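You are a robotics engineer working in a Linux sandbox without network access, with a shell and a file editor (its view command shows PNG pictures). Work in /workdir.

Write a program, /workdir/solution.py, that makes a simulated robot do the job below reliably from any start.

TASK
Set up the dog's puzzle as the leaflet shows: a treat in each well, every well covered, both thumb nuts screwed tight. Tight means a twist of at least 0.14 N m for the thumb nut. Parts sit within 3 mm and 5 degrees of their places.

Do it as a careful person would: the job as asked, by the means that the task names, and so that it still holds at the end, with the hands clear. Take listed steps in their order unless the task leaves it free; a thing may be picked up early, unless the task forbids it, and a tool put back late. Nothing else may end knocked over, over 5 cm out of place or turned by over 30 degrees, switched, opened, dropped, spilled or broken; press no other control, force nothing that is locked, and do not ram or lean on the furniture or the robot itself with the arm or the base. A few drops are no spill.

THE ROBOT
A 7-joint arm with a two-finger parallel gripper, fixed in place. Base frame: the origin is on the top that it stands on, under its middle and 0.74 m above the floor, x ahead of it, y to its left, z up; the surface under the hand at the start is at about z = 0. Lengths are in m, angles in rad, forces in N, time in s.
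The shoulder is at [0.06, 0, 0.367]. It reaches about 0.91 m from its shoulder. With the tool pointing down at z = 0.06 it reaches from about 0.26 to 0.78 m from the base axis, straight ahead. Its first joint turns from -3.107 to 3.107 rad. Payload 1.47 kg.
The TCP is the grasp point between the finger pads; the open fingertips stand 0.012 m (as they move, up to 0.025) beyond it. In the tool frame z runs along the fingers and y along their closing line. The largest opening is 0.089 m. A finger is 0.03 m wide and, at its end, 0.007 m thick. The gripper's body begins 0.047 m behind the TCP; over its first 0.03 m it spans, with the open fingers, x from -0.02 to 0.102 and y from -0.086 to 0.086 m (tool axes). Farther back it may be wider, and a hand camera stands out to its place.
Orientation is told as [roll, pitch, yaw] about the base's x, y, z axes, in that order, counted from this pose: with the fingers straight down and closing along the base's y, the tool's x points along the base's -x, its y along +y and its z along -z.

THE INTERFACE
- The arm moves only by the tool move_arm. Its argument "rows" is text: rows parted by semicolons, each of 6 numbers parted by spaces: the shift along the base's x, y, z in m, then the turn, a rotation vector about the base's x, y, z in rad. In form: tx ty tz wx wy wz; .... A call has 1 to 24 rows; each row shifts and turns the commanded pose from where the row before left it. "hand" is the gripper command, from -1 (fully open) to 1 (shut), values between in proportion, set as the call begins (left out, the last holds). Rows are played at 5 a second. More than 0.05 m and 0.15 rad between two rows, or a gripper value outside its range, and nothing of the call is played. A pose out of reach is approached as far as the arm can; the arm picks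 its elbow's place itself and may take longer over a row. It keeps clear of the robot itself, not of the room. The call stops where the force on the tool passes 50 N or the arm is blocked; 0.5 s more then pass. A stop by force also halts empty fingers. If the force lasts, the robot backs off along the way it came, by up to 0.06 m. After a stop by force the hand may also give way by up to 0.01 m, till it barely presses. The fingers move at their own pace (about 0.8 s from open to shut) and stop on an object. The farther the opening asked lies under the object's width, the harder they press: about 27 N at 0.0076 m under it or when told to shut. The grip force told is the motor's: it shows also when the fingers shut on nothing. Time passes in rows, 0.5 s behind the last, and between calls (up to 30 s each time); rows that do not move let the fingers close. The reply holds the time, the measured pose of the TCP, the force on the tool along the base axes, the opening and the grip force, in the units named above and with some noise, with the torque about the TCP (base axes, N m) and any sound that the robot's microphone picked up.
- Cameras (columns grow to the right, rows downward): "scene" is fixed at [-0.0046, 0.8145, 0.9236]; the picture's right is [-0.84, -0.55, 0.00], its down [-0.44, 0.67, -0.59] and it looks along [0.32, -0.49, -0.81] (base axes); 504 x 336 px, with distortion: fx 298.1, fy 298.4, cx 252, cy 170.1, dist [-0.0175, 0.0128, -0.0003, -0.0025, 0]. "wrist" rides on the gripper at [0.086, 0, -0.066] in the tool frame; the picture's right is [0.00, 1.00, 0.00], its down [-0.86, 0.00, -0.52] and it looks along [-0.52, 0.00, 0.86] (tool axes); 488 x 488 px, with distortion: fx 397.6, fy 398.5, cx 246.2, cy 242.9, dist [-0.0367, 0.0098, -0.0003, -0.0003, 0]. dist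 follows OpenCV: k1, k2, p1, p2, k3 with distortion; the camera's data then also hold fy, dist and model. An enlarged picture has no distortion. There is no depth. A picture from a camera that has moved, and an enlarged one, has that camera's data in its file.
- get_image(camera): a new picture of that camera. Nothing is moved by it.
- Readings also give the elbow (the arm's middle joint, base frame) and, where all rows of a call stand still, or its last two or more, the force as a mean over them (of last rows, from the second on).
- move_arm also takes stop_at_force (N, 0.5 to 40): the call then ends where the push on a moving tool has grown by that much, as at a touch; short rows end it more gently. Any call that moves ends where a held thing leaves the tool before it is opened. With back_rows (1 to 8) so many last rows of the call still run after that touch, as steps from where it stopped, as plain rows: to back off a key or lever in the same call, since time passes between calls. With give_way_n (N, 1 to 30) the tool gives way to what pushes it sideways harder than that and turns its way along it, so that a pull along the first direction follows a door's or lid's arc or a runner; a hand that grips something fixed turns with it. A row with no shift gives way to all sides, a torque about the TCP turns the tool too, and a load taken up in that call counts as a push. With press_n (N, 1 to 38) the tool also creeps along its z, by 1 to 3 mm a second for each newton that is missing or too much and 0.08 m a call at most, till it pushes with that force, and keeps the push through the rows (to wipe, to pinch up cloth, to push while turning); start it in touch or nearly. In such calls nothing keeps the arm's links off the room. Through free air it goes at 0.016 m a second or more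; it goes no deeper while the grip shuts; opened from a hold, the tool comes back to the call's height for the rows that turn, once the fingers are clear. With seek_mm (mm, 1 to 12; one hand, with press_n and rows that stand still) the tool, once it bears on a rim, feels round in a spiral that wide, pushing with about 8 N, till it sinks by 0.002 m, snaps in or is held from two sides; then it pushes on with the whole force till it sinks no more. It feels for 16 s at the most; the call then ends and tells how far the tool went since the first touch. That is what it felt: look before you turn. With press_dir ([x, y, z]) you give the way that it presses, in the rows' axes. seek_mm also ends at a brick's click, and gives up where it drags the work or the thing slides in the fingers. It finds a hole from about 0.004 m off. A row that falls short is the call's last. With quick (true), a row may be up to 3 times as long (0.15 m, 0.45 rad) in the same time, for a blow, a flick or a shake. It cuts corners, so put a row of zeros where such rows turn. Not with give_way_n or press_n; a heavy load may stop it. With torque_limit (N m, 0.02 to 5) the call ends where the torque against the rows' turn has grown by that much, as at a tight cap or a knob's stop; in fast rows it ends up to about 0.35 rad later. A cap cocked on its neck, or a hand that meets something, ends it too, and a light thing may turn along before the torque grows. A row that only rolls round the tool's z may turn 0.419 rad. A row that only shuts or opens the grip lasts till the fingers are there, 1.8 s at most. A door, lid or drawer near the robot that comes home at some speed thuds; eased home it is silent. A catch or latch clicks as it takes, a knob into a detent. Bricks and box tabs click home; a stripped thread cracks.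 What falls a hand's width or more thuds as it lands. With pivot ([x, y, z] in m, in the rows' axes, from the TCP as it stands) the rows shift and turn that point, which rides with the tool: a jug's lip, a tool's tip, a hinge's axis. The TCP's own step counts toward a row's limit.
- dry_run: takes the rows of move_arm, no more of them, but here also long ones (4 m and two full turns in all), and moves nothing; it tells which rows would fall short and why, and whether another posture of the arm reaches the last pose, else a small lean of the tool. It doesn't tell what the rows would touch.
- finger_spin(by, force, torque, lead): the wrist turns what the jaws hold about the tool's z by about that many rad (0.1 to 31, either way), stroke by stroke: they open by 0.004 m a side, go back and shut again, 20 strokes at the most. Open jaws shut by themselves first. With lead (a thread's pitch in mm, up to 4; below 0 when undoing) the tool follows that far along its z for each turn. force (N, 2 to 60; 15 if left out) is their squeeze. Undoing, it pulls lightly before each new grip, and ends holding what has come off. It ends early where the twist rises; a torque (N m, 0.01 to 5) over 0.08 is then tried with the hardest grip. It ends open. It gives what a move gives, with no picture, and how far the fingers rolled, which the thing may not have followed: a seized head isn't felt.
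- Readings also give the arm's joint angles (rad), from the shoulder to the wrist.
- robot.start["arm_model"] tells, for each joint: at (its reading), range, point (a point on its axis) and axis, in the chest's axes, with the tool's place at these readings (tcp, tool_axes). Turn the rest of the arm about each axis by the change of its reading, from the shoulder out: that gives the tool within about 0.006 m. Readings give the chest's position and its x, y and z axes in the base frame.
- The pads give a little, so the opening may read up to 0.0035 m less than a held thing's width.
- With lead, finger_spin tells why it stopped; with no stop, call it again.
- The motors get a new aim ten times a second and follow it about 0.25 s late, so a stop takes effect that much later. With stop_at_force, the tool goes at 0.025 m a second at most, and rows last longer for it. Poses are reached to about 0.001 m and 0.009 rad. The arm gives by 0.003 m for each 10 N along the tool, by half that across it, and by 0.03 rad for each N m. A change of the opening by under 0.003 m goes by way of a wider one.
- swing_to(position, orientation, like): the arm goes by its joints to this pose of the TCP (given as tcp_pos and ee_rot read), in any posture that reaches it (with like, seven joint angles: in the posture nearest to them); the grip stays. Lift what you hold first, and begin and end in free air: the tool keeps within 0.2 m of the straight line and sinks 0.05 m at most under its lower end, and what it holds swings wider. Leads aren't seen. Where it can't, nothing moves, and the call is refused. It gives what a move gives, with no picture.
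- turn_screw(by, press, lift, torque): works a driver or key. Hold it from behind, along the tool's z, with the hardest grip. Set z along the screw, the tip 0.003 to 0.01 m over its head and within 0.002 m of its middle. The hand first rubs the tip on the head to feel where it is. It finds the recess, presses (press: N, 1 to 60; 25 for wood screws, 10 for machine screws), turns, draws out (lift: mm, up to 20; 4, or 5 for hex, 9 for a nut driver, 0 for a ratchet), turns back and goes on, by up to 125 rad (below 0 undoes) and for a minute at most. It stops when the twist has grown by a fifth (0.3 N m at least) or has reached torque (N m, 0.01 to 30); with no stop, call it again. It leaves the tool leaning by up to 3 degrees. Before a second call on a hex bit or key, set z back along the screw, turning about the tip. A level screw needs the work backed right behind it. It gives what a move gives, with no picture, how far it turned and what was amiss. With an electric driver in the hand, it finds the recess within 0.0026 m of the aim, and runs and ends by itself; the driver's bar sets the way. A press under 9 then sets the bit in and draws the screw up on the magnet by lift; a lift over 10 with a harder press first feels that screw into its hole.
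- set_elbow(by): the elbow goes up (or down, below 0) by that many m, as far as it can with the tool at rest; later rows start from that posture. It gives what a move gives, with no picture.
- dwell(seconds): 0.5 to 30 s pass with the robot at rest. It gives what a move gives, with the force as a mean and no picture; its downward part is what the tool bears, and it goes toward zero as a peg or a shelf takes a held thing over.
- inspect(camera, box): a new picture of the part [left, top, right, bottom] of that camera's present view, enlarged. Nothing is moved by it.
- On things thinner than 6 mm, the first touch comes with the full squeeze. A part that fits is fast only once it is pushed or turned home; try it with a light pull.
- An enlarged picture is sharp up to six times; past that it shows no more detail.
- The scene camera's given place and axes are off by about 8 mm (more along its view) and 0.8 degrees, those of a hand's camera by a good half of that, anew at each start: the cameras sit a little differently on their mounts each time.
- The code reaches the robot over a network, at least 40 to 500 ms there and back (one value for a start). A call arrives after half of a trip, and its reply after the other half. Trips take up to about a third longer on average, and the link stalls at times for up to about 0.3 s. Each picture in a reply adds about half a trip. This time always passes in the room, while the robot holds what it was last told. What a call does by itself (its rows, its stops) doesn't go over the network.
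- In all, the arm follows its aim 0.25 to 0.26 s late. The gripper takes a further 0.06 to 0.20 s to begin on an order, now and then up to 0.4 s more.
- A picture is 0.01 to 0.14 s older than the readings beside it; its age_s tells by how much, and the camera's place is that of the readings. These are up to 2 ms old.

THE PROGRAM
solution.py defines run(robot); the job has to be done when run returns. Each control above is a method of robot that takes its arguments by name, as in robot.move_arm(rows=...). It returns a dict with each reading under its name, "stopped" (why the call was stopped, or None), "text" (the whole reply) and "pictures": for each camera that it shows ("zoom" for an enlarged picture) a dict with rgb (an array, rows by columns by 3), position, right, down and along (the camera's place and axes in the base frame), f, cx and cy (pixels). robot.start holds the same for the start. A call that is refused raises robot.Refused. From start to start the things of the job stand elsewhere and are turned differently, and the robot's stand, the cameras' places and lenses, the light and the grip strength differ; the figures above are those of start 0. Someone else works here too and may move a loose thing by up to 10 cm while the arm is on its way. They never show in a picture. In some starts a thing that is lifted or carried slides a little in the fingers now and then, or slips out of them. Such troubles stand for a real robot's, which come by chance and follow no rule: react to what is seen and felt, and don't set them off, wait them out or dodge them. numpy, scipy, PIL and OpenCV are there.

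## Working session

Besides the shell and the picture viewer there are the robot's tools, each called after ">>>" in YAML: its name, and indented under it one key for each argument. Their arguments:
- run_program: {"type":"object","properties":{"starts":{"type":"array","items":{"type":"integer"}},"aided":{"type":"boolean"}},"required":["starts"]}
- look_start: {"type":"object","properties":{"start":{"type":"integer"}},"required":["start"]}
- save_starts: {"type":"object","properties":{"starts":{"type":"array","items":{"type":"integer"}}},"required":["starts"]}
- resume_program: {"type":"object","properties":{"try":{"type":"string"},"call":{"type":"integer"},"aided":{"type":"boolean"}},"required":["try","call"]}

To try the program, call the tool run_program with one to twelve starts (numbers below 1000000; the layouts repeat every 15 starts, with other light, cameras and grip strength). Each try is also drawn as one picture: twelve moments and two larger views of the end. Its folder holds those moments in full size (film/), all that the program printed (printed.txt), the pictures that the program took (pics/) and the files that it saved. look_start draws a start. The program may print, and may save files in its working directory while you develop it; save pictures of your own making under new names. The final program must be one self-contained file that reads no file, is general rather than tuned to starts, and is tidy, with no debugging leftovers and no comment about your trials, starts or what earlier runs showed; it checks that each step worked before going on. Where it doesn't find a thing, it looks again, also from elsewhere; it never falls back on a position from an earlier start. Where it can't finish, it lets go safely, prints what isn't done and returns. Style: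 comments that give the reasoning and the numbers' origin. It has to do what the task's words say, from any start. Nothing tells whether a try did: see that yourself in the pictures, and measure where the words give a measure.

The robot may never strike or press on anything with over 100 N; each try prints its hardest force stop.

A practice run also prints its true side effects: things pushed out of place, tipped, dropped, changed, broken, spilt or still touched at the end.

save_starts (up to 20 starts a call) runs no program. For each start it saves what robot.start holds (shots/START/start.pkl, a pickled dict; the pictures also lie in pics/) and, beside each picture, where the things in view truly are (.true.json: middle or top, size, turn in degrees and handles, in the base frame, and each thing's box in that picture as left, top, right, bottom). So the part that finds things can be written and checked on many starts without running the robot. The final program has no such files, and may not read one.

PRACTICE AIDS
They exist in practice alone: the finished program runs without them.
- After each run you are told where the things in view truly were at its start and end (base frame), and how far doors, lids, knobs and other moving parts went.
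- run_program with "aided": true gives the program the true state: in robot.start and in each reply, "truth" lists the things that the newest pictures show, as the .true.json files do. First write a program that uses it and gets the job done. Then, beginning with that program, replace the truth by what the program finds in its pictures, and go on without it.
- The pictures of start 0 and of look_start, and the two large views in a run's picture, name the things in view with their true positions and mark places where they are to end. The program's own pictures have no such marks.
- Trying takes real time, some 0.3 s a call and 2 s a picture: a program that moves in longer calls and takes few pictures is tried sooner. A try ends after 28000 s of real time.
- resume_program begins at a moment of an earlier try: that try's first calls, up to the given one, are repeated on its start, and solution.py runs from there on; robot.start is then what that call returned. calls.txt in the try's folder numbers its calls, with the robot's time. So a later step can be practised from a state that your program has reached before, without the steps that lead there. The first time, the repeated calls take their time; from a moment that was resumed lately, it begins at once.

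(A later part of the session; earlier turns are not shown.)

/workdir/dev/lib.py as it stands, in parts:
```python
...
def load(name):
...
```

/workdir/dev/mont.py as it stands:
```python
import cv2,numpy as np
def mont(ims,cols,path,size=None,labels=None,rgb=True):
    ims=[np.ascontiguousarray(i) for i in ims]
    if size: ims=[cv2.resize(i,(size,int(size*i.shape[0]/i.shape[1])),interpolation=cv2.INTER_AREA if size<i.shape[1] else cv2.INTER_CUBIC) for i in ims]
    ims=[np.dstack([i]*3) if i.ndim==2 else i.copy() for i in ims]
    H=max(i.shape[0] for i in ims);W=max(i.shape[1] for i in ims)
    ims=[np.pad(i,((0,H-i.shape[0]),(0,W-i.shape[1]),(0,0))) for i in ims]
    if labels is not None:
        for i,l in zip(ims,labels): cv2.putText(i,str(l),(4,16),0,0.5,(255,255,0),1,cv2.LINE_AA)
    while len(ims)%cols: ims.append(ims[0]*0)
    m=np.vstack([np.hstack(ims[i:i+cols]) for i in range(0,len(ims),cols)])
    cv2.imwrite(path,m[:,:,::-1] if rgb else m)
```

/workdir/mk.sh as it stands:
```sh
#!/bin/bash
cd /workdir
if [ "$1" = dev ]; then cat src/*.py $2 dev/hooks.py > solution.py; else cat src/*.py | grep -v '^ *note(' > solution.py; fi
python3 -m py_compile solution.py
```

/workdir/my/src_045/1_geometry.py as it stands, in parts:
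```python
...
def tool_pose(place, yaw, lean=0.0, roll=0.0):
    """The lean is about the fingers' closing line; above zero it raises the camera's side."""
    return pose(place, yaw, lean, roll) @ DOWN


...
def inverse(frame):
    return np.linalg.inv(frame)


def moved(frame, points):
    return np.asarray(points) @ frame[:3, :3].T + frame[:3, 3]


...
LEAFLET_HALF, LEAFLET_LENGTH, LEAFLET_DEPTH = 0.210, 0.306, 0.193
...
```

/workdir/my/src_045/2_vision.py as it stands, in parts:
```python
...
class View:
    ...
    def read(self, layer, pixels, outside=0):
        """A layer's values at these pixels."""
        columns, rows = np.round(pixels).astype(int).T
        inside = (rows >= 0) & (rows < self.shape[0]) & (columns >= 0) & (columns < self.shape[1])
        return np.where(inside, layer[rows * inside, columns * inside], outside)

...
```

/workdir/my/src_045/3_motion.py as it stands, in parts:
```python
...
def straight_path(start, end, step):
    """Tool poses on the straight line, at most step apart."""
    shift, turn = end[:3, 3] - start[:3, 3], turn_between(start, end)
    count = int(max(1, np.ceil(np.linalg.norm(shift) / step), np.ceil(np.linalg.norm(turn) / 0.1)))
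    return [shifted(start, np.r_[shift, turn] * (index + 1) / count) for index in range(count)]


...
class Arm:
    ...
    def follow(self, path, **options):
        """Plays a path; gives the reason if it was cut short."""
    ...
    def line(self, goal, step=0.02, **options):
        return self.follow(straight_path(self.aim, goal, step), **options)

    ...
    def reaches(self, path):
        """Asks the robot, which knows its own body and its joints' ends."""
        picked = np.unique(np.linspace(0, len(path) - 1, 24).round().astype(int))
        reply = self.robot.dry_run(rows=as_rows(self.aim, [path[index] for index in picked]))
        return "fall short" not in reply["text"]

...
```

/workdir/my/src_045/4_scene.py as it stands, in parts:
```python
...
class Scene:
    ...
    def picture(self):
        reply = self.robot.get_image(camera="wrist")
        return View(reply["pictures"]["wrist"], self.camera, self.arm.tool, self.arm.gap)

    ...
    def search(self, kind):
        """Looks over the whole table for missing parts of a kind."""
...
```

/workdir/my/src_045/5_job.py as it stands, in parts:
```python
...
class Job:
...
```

View /workdir/my/show.png

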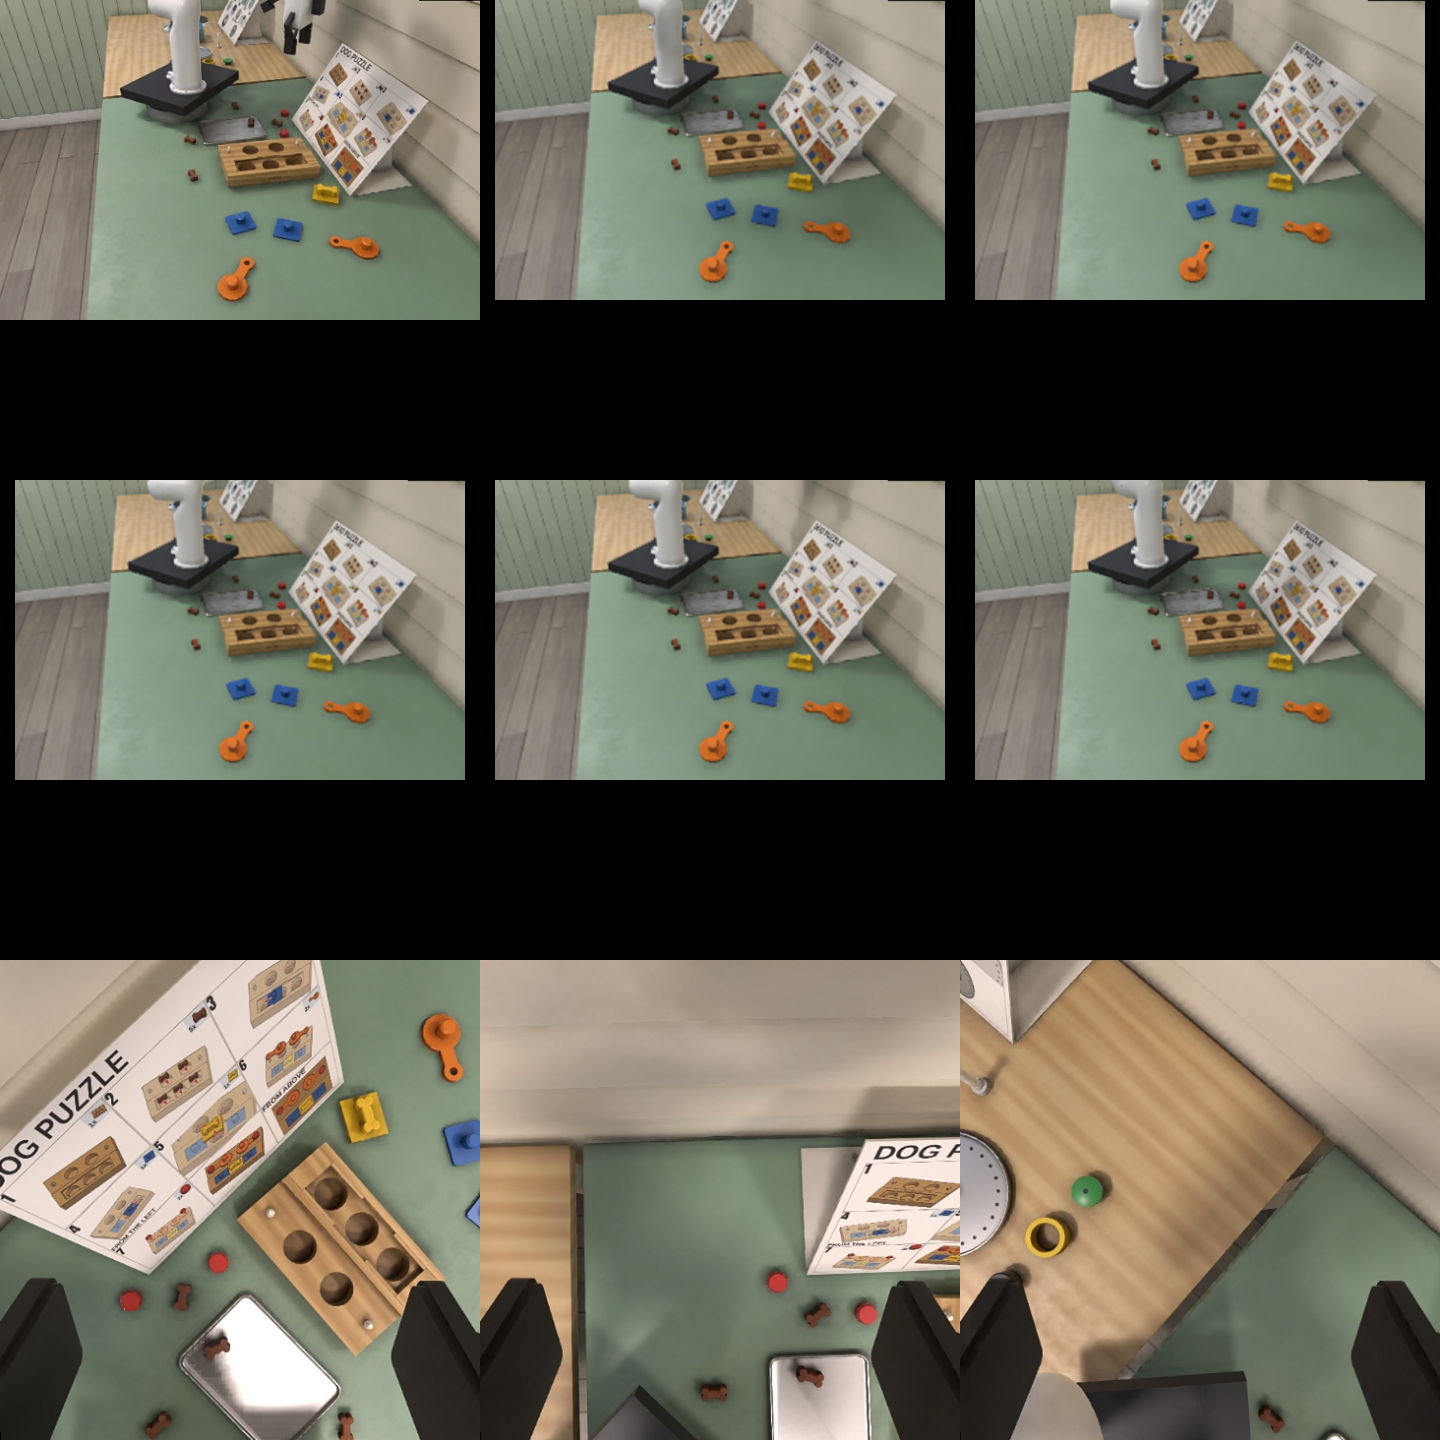

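```bash
cd /workdir && cat > dev/t_leant.py <<'EOF'
exec(open('dev/lib.py').read())
import os,re
np.set_printoptions(precision=2,suppress=True,linewidth=220)
n=0;sw=0
for r in sys.argv[1:]:
  for d in sorted(glob.glob(f'runs/{r}*')):
    if not os.path.exists(d+'/log.pkl'): continue
    try: L=pickle.load(open(d+'/log.pkl','rb'))
    except Exception: continue
    n+=1
    lf=[x[2] for x in L['notes'] if x[1].startswith('leaflet')]
    j0=np.array(L['start']['joint angles']); out=[]; prev=L['start']
    for e in L['log']:
        t=e['reply'].get('text','')
        m=re.search(r'.*leant.*',t)
        if m and e['call']!='get_image': out.append(f"  {e['n']} {e['call']} {e['stack'][:4]} {m.group(0)} {np.array(e['reply']['tcp_pos'])}")
        if e['call']=='swing_to':
            sw+=1
            w=LEAFLET_DEPTH+0.01-moved(inverse(lf[-1]),prev['tcp_pos'])[1] if lf else np.nan
            if abs(prev['joint angles'][2])>1.5 or e['reply']['stopped'] or w<0.3: out.append(f"  {e['n']} swing wall {w:.2f} from {np.array(prev['joint angles'])} {(e['reply']['stopped'] or '')[:40]}")
        if 'joint angles' in e['reply']: prev=e['reply']
    mir=np.mean([abs(e['reply']['joint angles'][2])>2 for e in L['log'] if 'joint angles' in e['reply']])
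    if out or abs(j0[2])>1.5: print(d[5:],j0[:3],'mirrored share %.2f'%mir); print('\n'.join(out[:5]))
    del L
print(n,'runs',sw,'swings')
EOF
python3 dev/t_leant.py 029 030 034 039 040 043 044 046 | cut -c1-200
```

```text
030_start102 [ 0.99 -0.6  -0.4 ] mirrored share 0.02
  1 move_arm ['follow', 'survey', 'explore', 'do'] the wrist leant on something, up to 19 N [0.41 0.19 0.46]
  2 move_arm ['follow', 'survey', 'explore', 'do'] the wrist leant on something, up to 13 N [0.41 0.19 0.46]
030_start110 [-1.41  0.6   1.69] mirrored share 0.07
  26 swing wall 0.64 from [-2.74  1.31  2.3   1.94 -1.    2.11  0.96] 
  387 swing wall 0.76 from [-0.81  0.69 -1.68  1.56 -2.46 -1.65  2.24] 
034_start200 [-0.89  0.11  0.35] mirrored share 0.00
  314 swing wall 0.73 from [-0.75  0.69 -1.68  1.55 -2.45 -1.66  2.32] 
034_start202 [-1.67 -0.91  1.26] mirrored share 0.00
  20 swing wall 0.26 from [-1.29 -1.45  0.76  1.92  1.09  2.26 -1.04] 
034_start203 [-0.85 -0.13  0.38] mirrored share 0.13
  253 swing wall 0.58 from [ 0.67  0.59 -2.29  2.03  0.43  1.53 -0.15] 
034_start207 [-0.41  0.07 -0.04] mirrored share 0.25
  307 swing wall 0.65 from [ 1.46  0.39 -2.64  2.05  0.18  1.44  0.33] 
040_start305 [-0.73  0.04 -0.04] mirrored share 0.00
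  377 swing wall 0.77 from [ 0.19  0.57 -2.31  2.03  0.41  1.52 -0.12] 
040_start310 [ 1.74 -0.68 -1.53] mirrored share 0.14

043_start53 [ 1.48 -0.56 -1.26] mirrored share 0.33
  78 swing wall 0.38 from [ 1.9  -0.23 -2.44  1.49  2.99 -1.48 -2.13] 
  535 swing wall 0.37 from [ 1.5   0.51 -2.38  2.04  0.34  1.49  0.9 ] 
  628 swing wall 0.40 from [ 1.24  0.57 -2.31  2.03  0.41  1.52  0.32] 
  657 swing wall 0.56 from [ 0.91 -0.5  -1.7   1.51  2.65 -1.56 -1.87] 
  821 swing wall 0.64 from [ 0.53  0.57 -2.31  2.04  0.41  1.51  0.82] 
043_start54 [-1.03 -0.27  0.62] mirrored share 0.19
  754 swing wall 0.52 from [ 0.9   0.56 -2.32  2.04  0.4   1.51  0.83] 
044_start50 [-1.38  0.03 -0.02] mirrored share 0.10
  304 swing wall 0.52 from [ 0.82  0.6  -2.3   2.04  0.44  1.53 -0.42] 
  333 swing wall 0.51 from [ 1.39  0.39 -2.65  2.04  0.19  1.44 -1.73] 
044_start53 [ 1.48 -0.56 -1.26] mirrored share 0.08
  78 swing wall 0.38 from [ 1.91 -0.23 -2.45  1.49  2.99 -1.48 -2.12] 
  658 swing wall 0.36 from [ 1.83 -0.28 -2.21  1.49  2.92 -1.49 -2.07] 
046_start312 [ 1.43  1.06 -1.99] mirrored share 0.62
  22 swing_to ['unwind', 'travel', 'survey', 'explore'] the wrist leant on something, up to 11 N [0.35 0.24 0.43]
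  22 swing wall 0.16 from [ 1.87  1.44 -2.38  1.92  1.08  2.24 -1.03] the force on the tool passed its limit a
  24 move_arm ['follow', 'go', 'travel', 'survey'] the wrist leant on something, up to 9 N [0.09 0.39 0.5 ]
  29 swing wall 0.25 from [ 2.02  1.78 -2.85  1.84  1.38  2.85 -1.31] 
48 runs 137 swings
```

```bash
cd /workdir && python3 - <<'EOF'
import sys; sys.path.insert(0,'dev')
from mont import mont
import cv2,glob,pickle
ims=[pickle.load(open(f'shots/{i}/start.pkl','rb'))['pictures']['scene']['rgb'] for i in range(15)]
import numpy as np
rows=[np.hstack([cv2.putText(cv2.resize(ims[j],(378,252)),str(j),(5,245),0,0.8,(255,255,0),2) if j<15 else np.zeros((252,378,3),np.uint8) for j in range(i,i+4)]) for i in range(0,16,4)]
cv2.imwrite('my/show.png',np.vstack(rows)[:,:,::-1])
EOF
```

```text
(no output)
```

View /workdir/my/show.png

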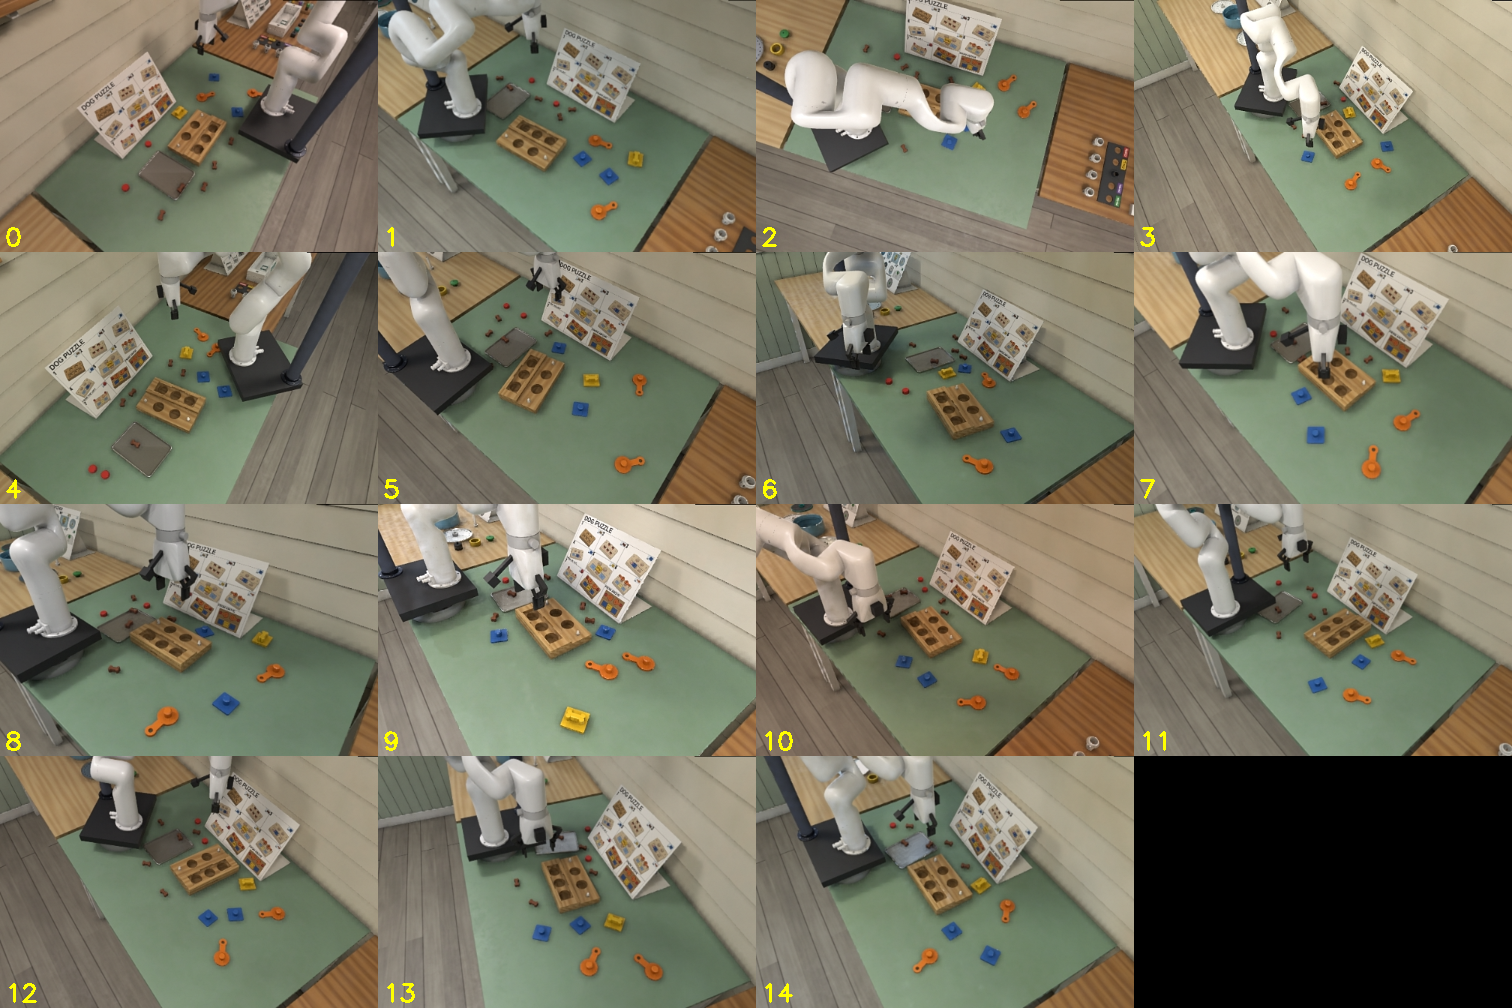

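```bash
cd /workdir && cat > dev/wall.py <<'EOF'

def _do(self):
    arm=self.arm
    arm.line(tool_pose((0.42,0,0.40),0,0),0.03)
    for place,yaw,lean in (((0.48,0,0.45),0,-0.9),((0.50,0,0.52),0,-1.4),((0.48,0,0.62),0,-1.4),((0.45,0.15,0.52),0.8,-1.3),((0.36,0.25,0.56),1.25,-1.2),((0.48,0,0.5),0,-1.2),((0.45,-0.15,0.52),-0.7,-1.3),((0.44,0,0.40),0,-0.3)):
        g=tool_pose(place,yaw,lean); p=straight_path(arm.aim,g,0.02)
        if arm.reaches(p): print(arm.follow(p+[g]*2), 'leant' in arm.reply['text']); self.scene.picture()
        else: print('no',place)
Job.do=_do
EOF
./mk.sh dev dev/wall.py
```

```text
(no output)
```

>>> run_program:
  starts: [0]
  aided: true

```text
start 0: the program ran to its end; ended at 28 s after 26 calls; force stops 0; side effects: none; picture: runs/047_start0/film.png
truly, at the start (base frame, m): puzzle board middle [0.3, 0.297, 0.025], turned -89.0 degrees; bone treat middle [0.223, 0.683, 0.008], turned 106.0 degrees; bone treat middle [0.155, 0.23, 0.008], turned 106.0 degrees; bone treat middle [0.222, 0.552, 0.012], turned 90.0 degrees; bone treat middle [0.157, 0.383, 0.008], turned -61.0 degrees; bone treat middle [0.144, 0.493, 0.008], turned 103.0 degrees; puzzle slider middle [0.449, -0.118, 0.014], turned 28.0 degrees; swing cover middle [0.179, -0.131, 0.015], turned 22.0 degrees; puzzle slider middle [0.212, 0.048, 0.014], turned 122.0 degrees; swing cover middle [0.411, 0.042, 0.015], turned 57.0 degrees; bone block middle [0.463, 0.222, 0.016], turned -95.0 degrees; thumb nut middle [0.418, 0.679, 0.008], turned -134.0 degrees; thumb nut middle [0.476, 0.461, 0.008], turned -92.0 degrees
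truly, at the end (base frame, m): puzzle board middle [0.3, 0.297, 0.025], turned -89.0 degrees; bone treat middle [0.223, 0.683, 0.008], turned 106.0 degrees; bone treat middle [0.155, 0.23, 0.008], turned 106.0 degrees; bone treat middle [0.222, 0.552, 0.012], turned 90.0 degrees; bone treat middle [0.157, 0.383, 0.008], turned -61.0 degrees; bone treat middle [0.144, 0.493, 0.008], turned 103.0 degrees; puzzle slider middle [0.449, -0.118, 0.014], turned 28.0 degrees; swing cover middle [0.179, -0.131, 0.015], turned 22.0 degrees; puzzle slider middle [0.212, 0.048, 0.014], turned 122.0 degrees; swing cover middle [0.411, 0.042, 0.015], turned 57.0 degrees; bone block middle [0.463, 0.222, 0.016], turned -95.0 degrees; thumb nut middle [0.418, 0.679, 0.008], turned -134.0 degrees; thumb nut middle [0.476, 0.461, 0.008], turned -92.0 degrees
None False
None False
None False
None False
None False
None False
None False
None False
The puzzle is set up.
```

```bash
cd /workdir && python3 dev/show.py 047_start0 -p -q
```

```text
(no output)
```

View /workdir/my/show.png

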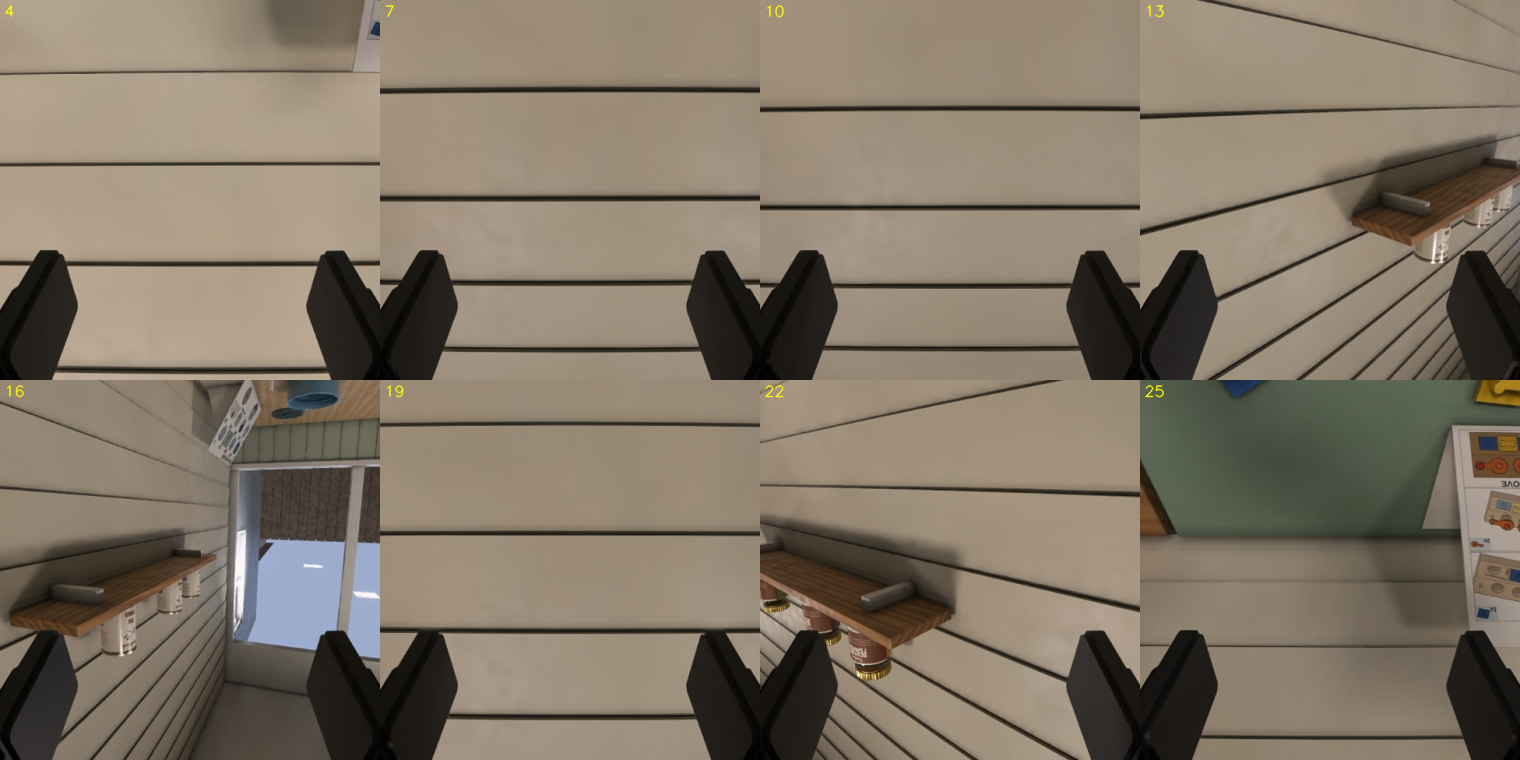

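```bash
cd /workdir && python3 - <<'EOF'
exec(open('dev/lib.py').read())
np.set_printoptions(precision=3,suppress=True,linewidth=220)
L=pickle.load(open('runs/047_start0/log.pkl','rb'))
P={e['n']:e['reply']['pictures']['wrist'] for e in L['log'] if e['call']=='get_image'}
k=488/380
def ray(n,u,v):
    p=P[n]; x=(u*k-p['cx'])/p['f']; y=(v*k-p['cy'])/p['f']; r2=x*x+y*y; s=1/(1-0.0367*r2)
    return np.array(p['position']),np.array(p['along'])+s*x*np.array(p['right'])+s*y*np.array(p['down'])
def hit(n,u,v,ax,val):
    o,d=ray(n,u,v); return o+d*(val-o[ax])/d[ax]
print('junction',hit(25,100,156,2,0),hit(25,250,156,2,0))
W=hit(25,150,156,2,0)[0]
for name,n,wall,outer,br in (('left 13',13,(213,222),(274,246),(290,214)),('left 16',16,(12,245),(78,256),(103,221)),('right 22',22,(190,237),(133,265),(105,228))):
    w=hit(n,*wall,0,W); print(name,'top wall corner',w,'outer',hit(n,*outer,1,w[1]),hit(n,*outer,2,w[2]))
w=hit(13,242,193,0,W); print('bracket foot',w,hit(13,290,207,1,w[1]))
w=hit(22,155,204,0,W); print('bracket foot',w,hit(22,102,220,1,w[1]))
EOF
grep -n "LEAFLET_BACKING" src/*.py
```

```text
junction [ 0.734 -0.171  0.   ] [0.734 0.114 0.   ]
left 13 top wall corner [0.734 0.499 0.666] outer [0.608 0.499 0.671] [0.602 0.488 0.666]
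left 16 top wall corner [0.734 0.502 0.673] outer [0.611 0.502 0.674] [0.611 0.502 0.673]
right 22 top wall corner [ 0.734 -0.391  0.665] outer [ 0.616 -0.391  0.664] [ 0.617 -0.392  0.665]
bracket foot [0.734 0.587 0.628] [0.63  0.587 0.633]
bracket foot [ 0.734 -0.471  0.626] [ 0.626 -0.471  0.623]
src/1_geometry.py:264:LEAFLET_BACKING = [LEAFLET_FOOT, cuboid((-1.5, 1.5), (LEAFLET_DEPTH + 0.01, 1.0), (0, 2.0))]  # and a wall
src/4_scene.py:48:            obstacles.add(LEAFLET_BACKING, self.leaflet, 0.004)
```

```bash
cd /workdir && cat > dev/t_first.py <<'EOF'
exec(open('dev/lib.py').read())
np.set_printoptions(precision=2,suppress=True,linewidth=220)
L=pickle.load(open(f'runs/{sys.argv[1]}/log.pkl','rb'))
s=L['start']; print(s['tcp_pos'],s['joint angles'],s['elbow'])
for e in L['log'][int(sys.argv[3]) if len(sys.argv)>3 else 0:int(sys.argv[2])]:
    r=e['reply']
    if 'tcp_pos' in r and e['call']!='get_image':
        print(e['n'],e['call'],e['stack'][1],np.array(r['tcp_pos']),np.array(r['joint angles']),np.array(r['elbow']),(r['stopped'] or '')[:70],'LEANT' if 'leant' in r['text'] else '',r['text'].split('\n')[-1][:90] if e['call']=='set_elbow' else '')
    elif e['call']=='dry_run' and 'every' not in r['text']: print(e['n'],'dry',r['text'][:100])
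EOF
python3 dev/t_first.py 034_start202 24; python3 dev/t_first.py 040_start307 20; python3 - <<'EOF'
import pickle
L=pickle.load(open('/workdir/runs/046_start312/log.pkl','rb'))
print(L['log'][10]['reply']['text'][-420:])
EOF
```

```text
[0.4597, -0.0545, 0.2865] [-1.67, -0.913, 1.265, 2.276, 0.883, 1.354, 2.309] [0.1325, 0.2166, 0.559]
1 move_arm survey [ 0.46 -0.05  0.46] [-1.39 -0.54  0.94  1.91  0.42  1.58  1.3 ] [0.08 0.13 0.63]   
2 move_arm survey [ 0.46 -0.05  0.46] [-0.99 -0.36  0.7   1.92  0.23  1.5  -0.21] [0.05 0.07 0.66]   
3 set_elbow travel [ 0.46 -0.05  0.46] [-0.78 -0.31  0.53  1.92  0.16  1.49 -0.15] [0.04 0.05 0.66]   chest axes: [[1.0, 0.0, 0.0], [0.0, 1.0, 0.0], [0.0, 0.0, 1.0]]
5 move_arm travel [ 0.09 -0.39  0.5 ] [-1.55 -0.73  0.03  2.39  0.04  0.9  -0.04] [0.06 0.16 0.62]   
8 move_arm travel [ 0.35 -0.27  0.5 ] [-1.37 -0.82  0.41  2.37  0.51  1.   -0.4 ] [0.04 0.18 0.6 ]   
11 move_arm travel [ 0.45 -0.    0.5 ] [-1.32 -1.17  0.65  2.31  1.04  1.46 -0.79] [0.03 0.25 0.52]   
13 set_elbow travel [ 0.45 -0.    0.5 ] [-1.32 -1.17  0.65  2.31  1.04  1.46 -0.79] [0.03 0.25 0.52]   chest axes: [[1.0, 0.0, 0.0], [0.0, 1.0, 0.0], [0.0, 0.0, 1.0]]
15 move_arm travel [0.34 0.27 0.5 ] [-1.17 -1.57  0.53  2.26  1.39  2.06 -0.98] [-0.03  0.28  0.41]   
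17 set_elbow travel [0.34 0.27 0.5 ] [-1.16 -1.57  0.53  2.26  1.39  2.06 -0.98] [-0.03  0.28  0.41]   chest axes: [[1.0, 0.0, 0.0], [0.0, 1.0, 0.0], [0.0, 0.0, 1.0]]
19 move_arm unwind [0.34 0.26 0.44] [-1.29 -1.45  0.76  1.92  1.09  2.26 -1.04] [0.01 0.28 0.44]   
20 swing_to travel [0.34 0.26 0.44] [ 0.74 -0.33  0.01  2.05  0.    1.42  0.  ] [ 0.03 -0.03  0.66]   
22 move_arm travel [0.09 0.39 0.5 ] [ 1.17 -0.76  0.23  2.39  0.28  0.93 -0.22] [-0.02 -0.15  0.61]   
[0.4586, 0.0386, 0.3384] [1.478, -0.709, -1.126, 2.213, -0.648, 1.337, -2.501] [0.0903, -0.1778, 0.6047]
1 move_arm survey [0.46 0.04 0.46] [ 1.14 -0.42 -0.82  1.92 -0.31  1.52 -1.3 ] [ 0.06 -0.09  0.65]   
2 move_arm survey [0.46 0.04 0.46] [ 0.85 -0.33 -0.61  1.93 -0.19  1.49  0.18] [ 0.05 -0.06  0.66]   
3 set_elbow travel [0.46 0.04 0.46] [ 0.39 -0.27 -0.24  1.93 -0.07  1.47  0.06] [ 0.04 -0.02  0.66]   chest axes: [[1.0, 0.0, 0.0], [0.0, 1.0, 0.0], [0.0, 0.0, 1.0]]
5 move_arm go [0.09 0.39 0.5 ] [ 1.11 -0.77  0.27  2.4   0.33  0.93 -0.25] [-0.03 -0.14  0.61]   
8 move_arm go [0.35 0.27 0.5 ] [ 0.64 -0.73  0.08  2.4   0.09  0.9  -0.08] [-0.07 -0.09  0.62]   
11 move_arm go [0.45 0.   0.5 ] [ 0.18 -0.74 -0.13  2.4  -0.15  0.9   0.12] [-0.1  -0.04  0.62]   
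14 move_arm go [ 0.34 -0.26  0.5 ] [-0.28 -0.79 -0.32  2.39 -0.39  0.96  0.3 ] [-0.11  0.03  0.61]   
17 move_arm go [ 0.09 -0.39  0.5 ] [-0.75 -0.87 -0.48  2.37 -0.62  1.05  0.48] [-0.1   0.12  0.59]   
19 set_elbow travel [ 0.09 -0.39  0.5 ] [-0.84 -0.84 -0.44  2.38 -0.55  1.02  0.43] [-0.08  0.12  0.6 ]   chest axes: [[1.0, 0.0, 0.0], [0.0, 1.0, 0.0], [0.0, 0.0, 1.0]]
time: 25.2
tcp_pos: [0.3457, -0.2657, 0.4994]
ee_rot: [0.002, 0.581, 2.389]
wrist_force: [-0.7, 0.0, 0.5]
torque: [0.01, -0.02, -0.01]
finger_gap: 0.0889
grasp_force: 0.0
joint angles: [1.703, 0.845, -2.69, 2.37, 0.569, 1.03, -0.443]
elbow: [0.0589, 0.192, 0.5974]
out of reach, approached as far as the arm can: row 1
chest position: [-0.0, -0.0, 0.367]
chest axes: [[1.0, 0.0, 0.0], [0.0, 1.0, 0.0], [0.0, 0.0, 1.0]]
```

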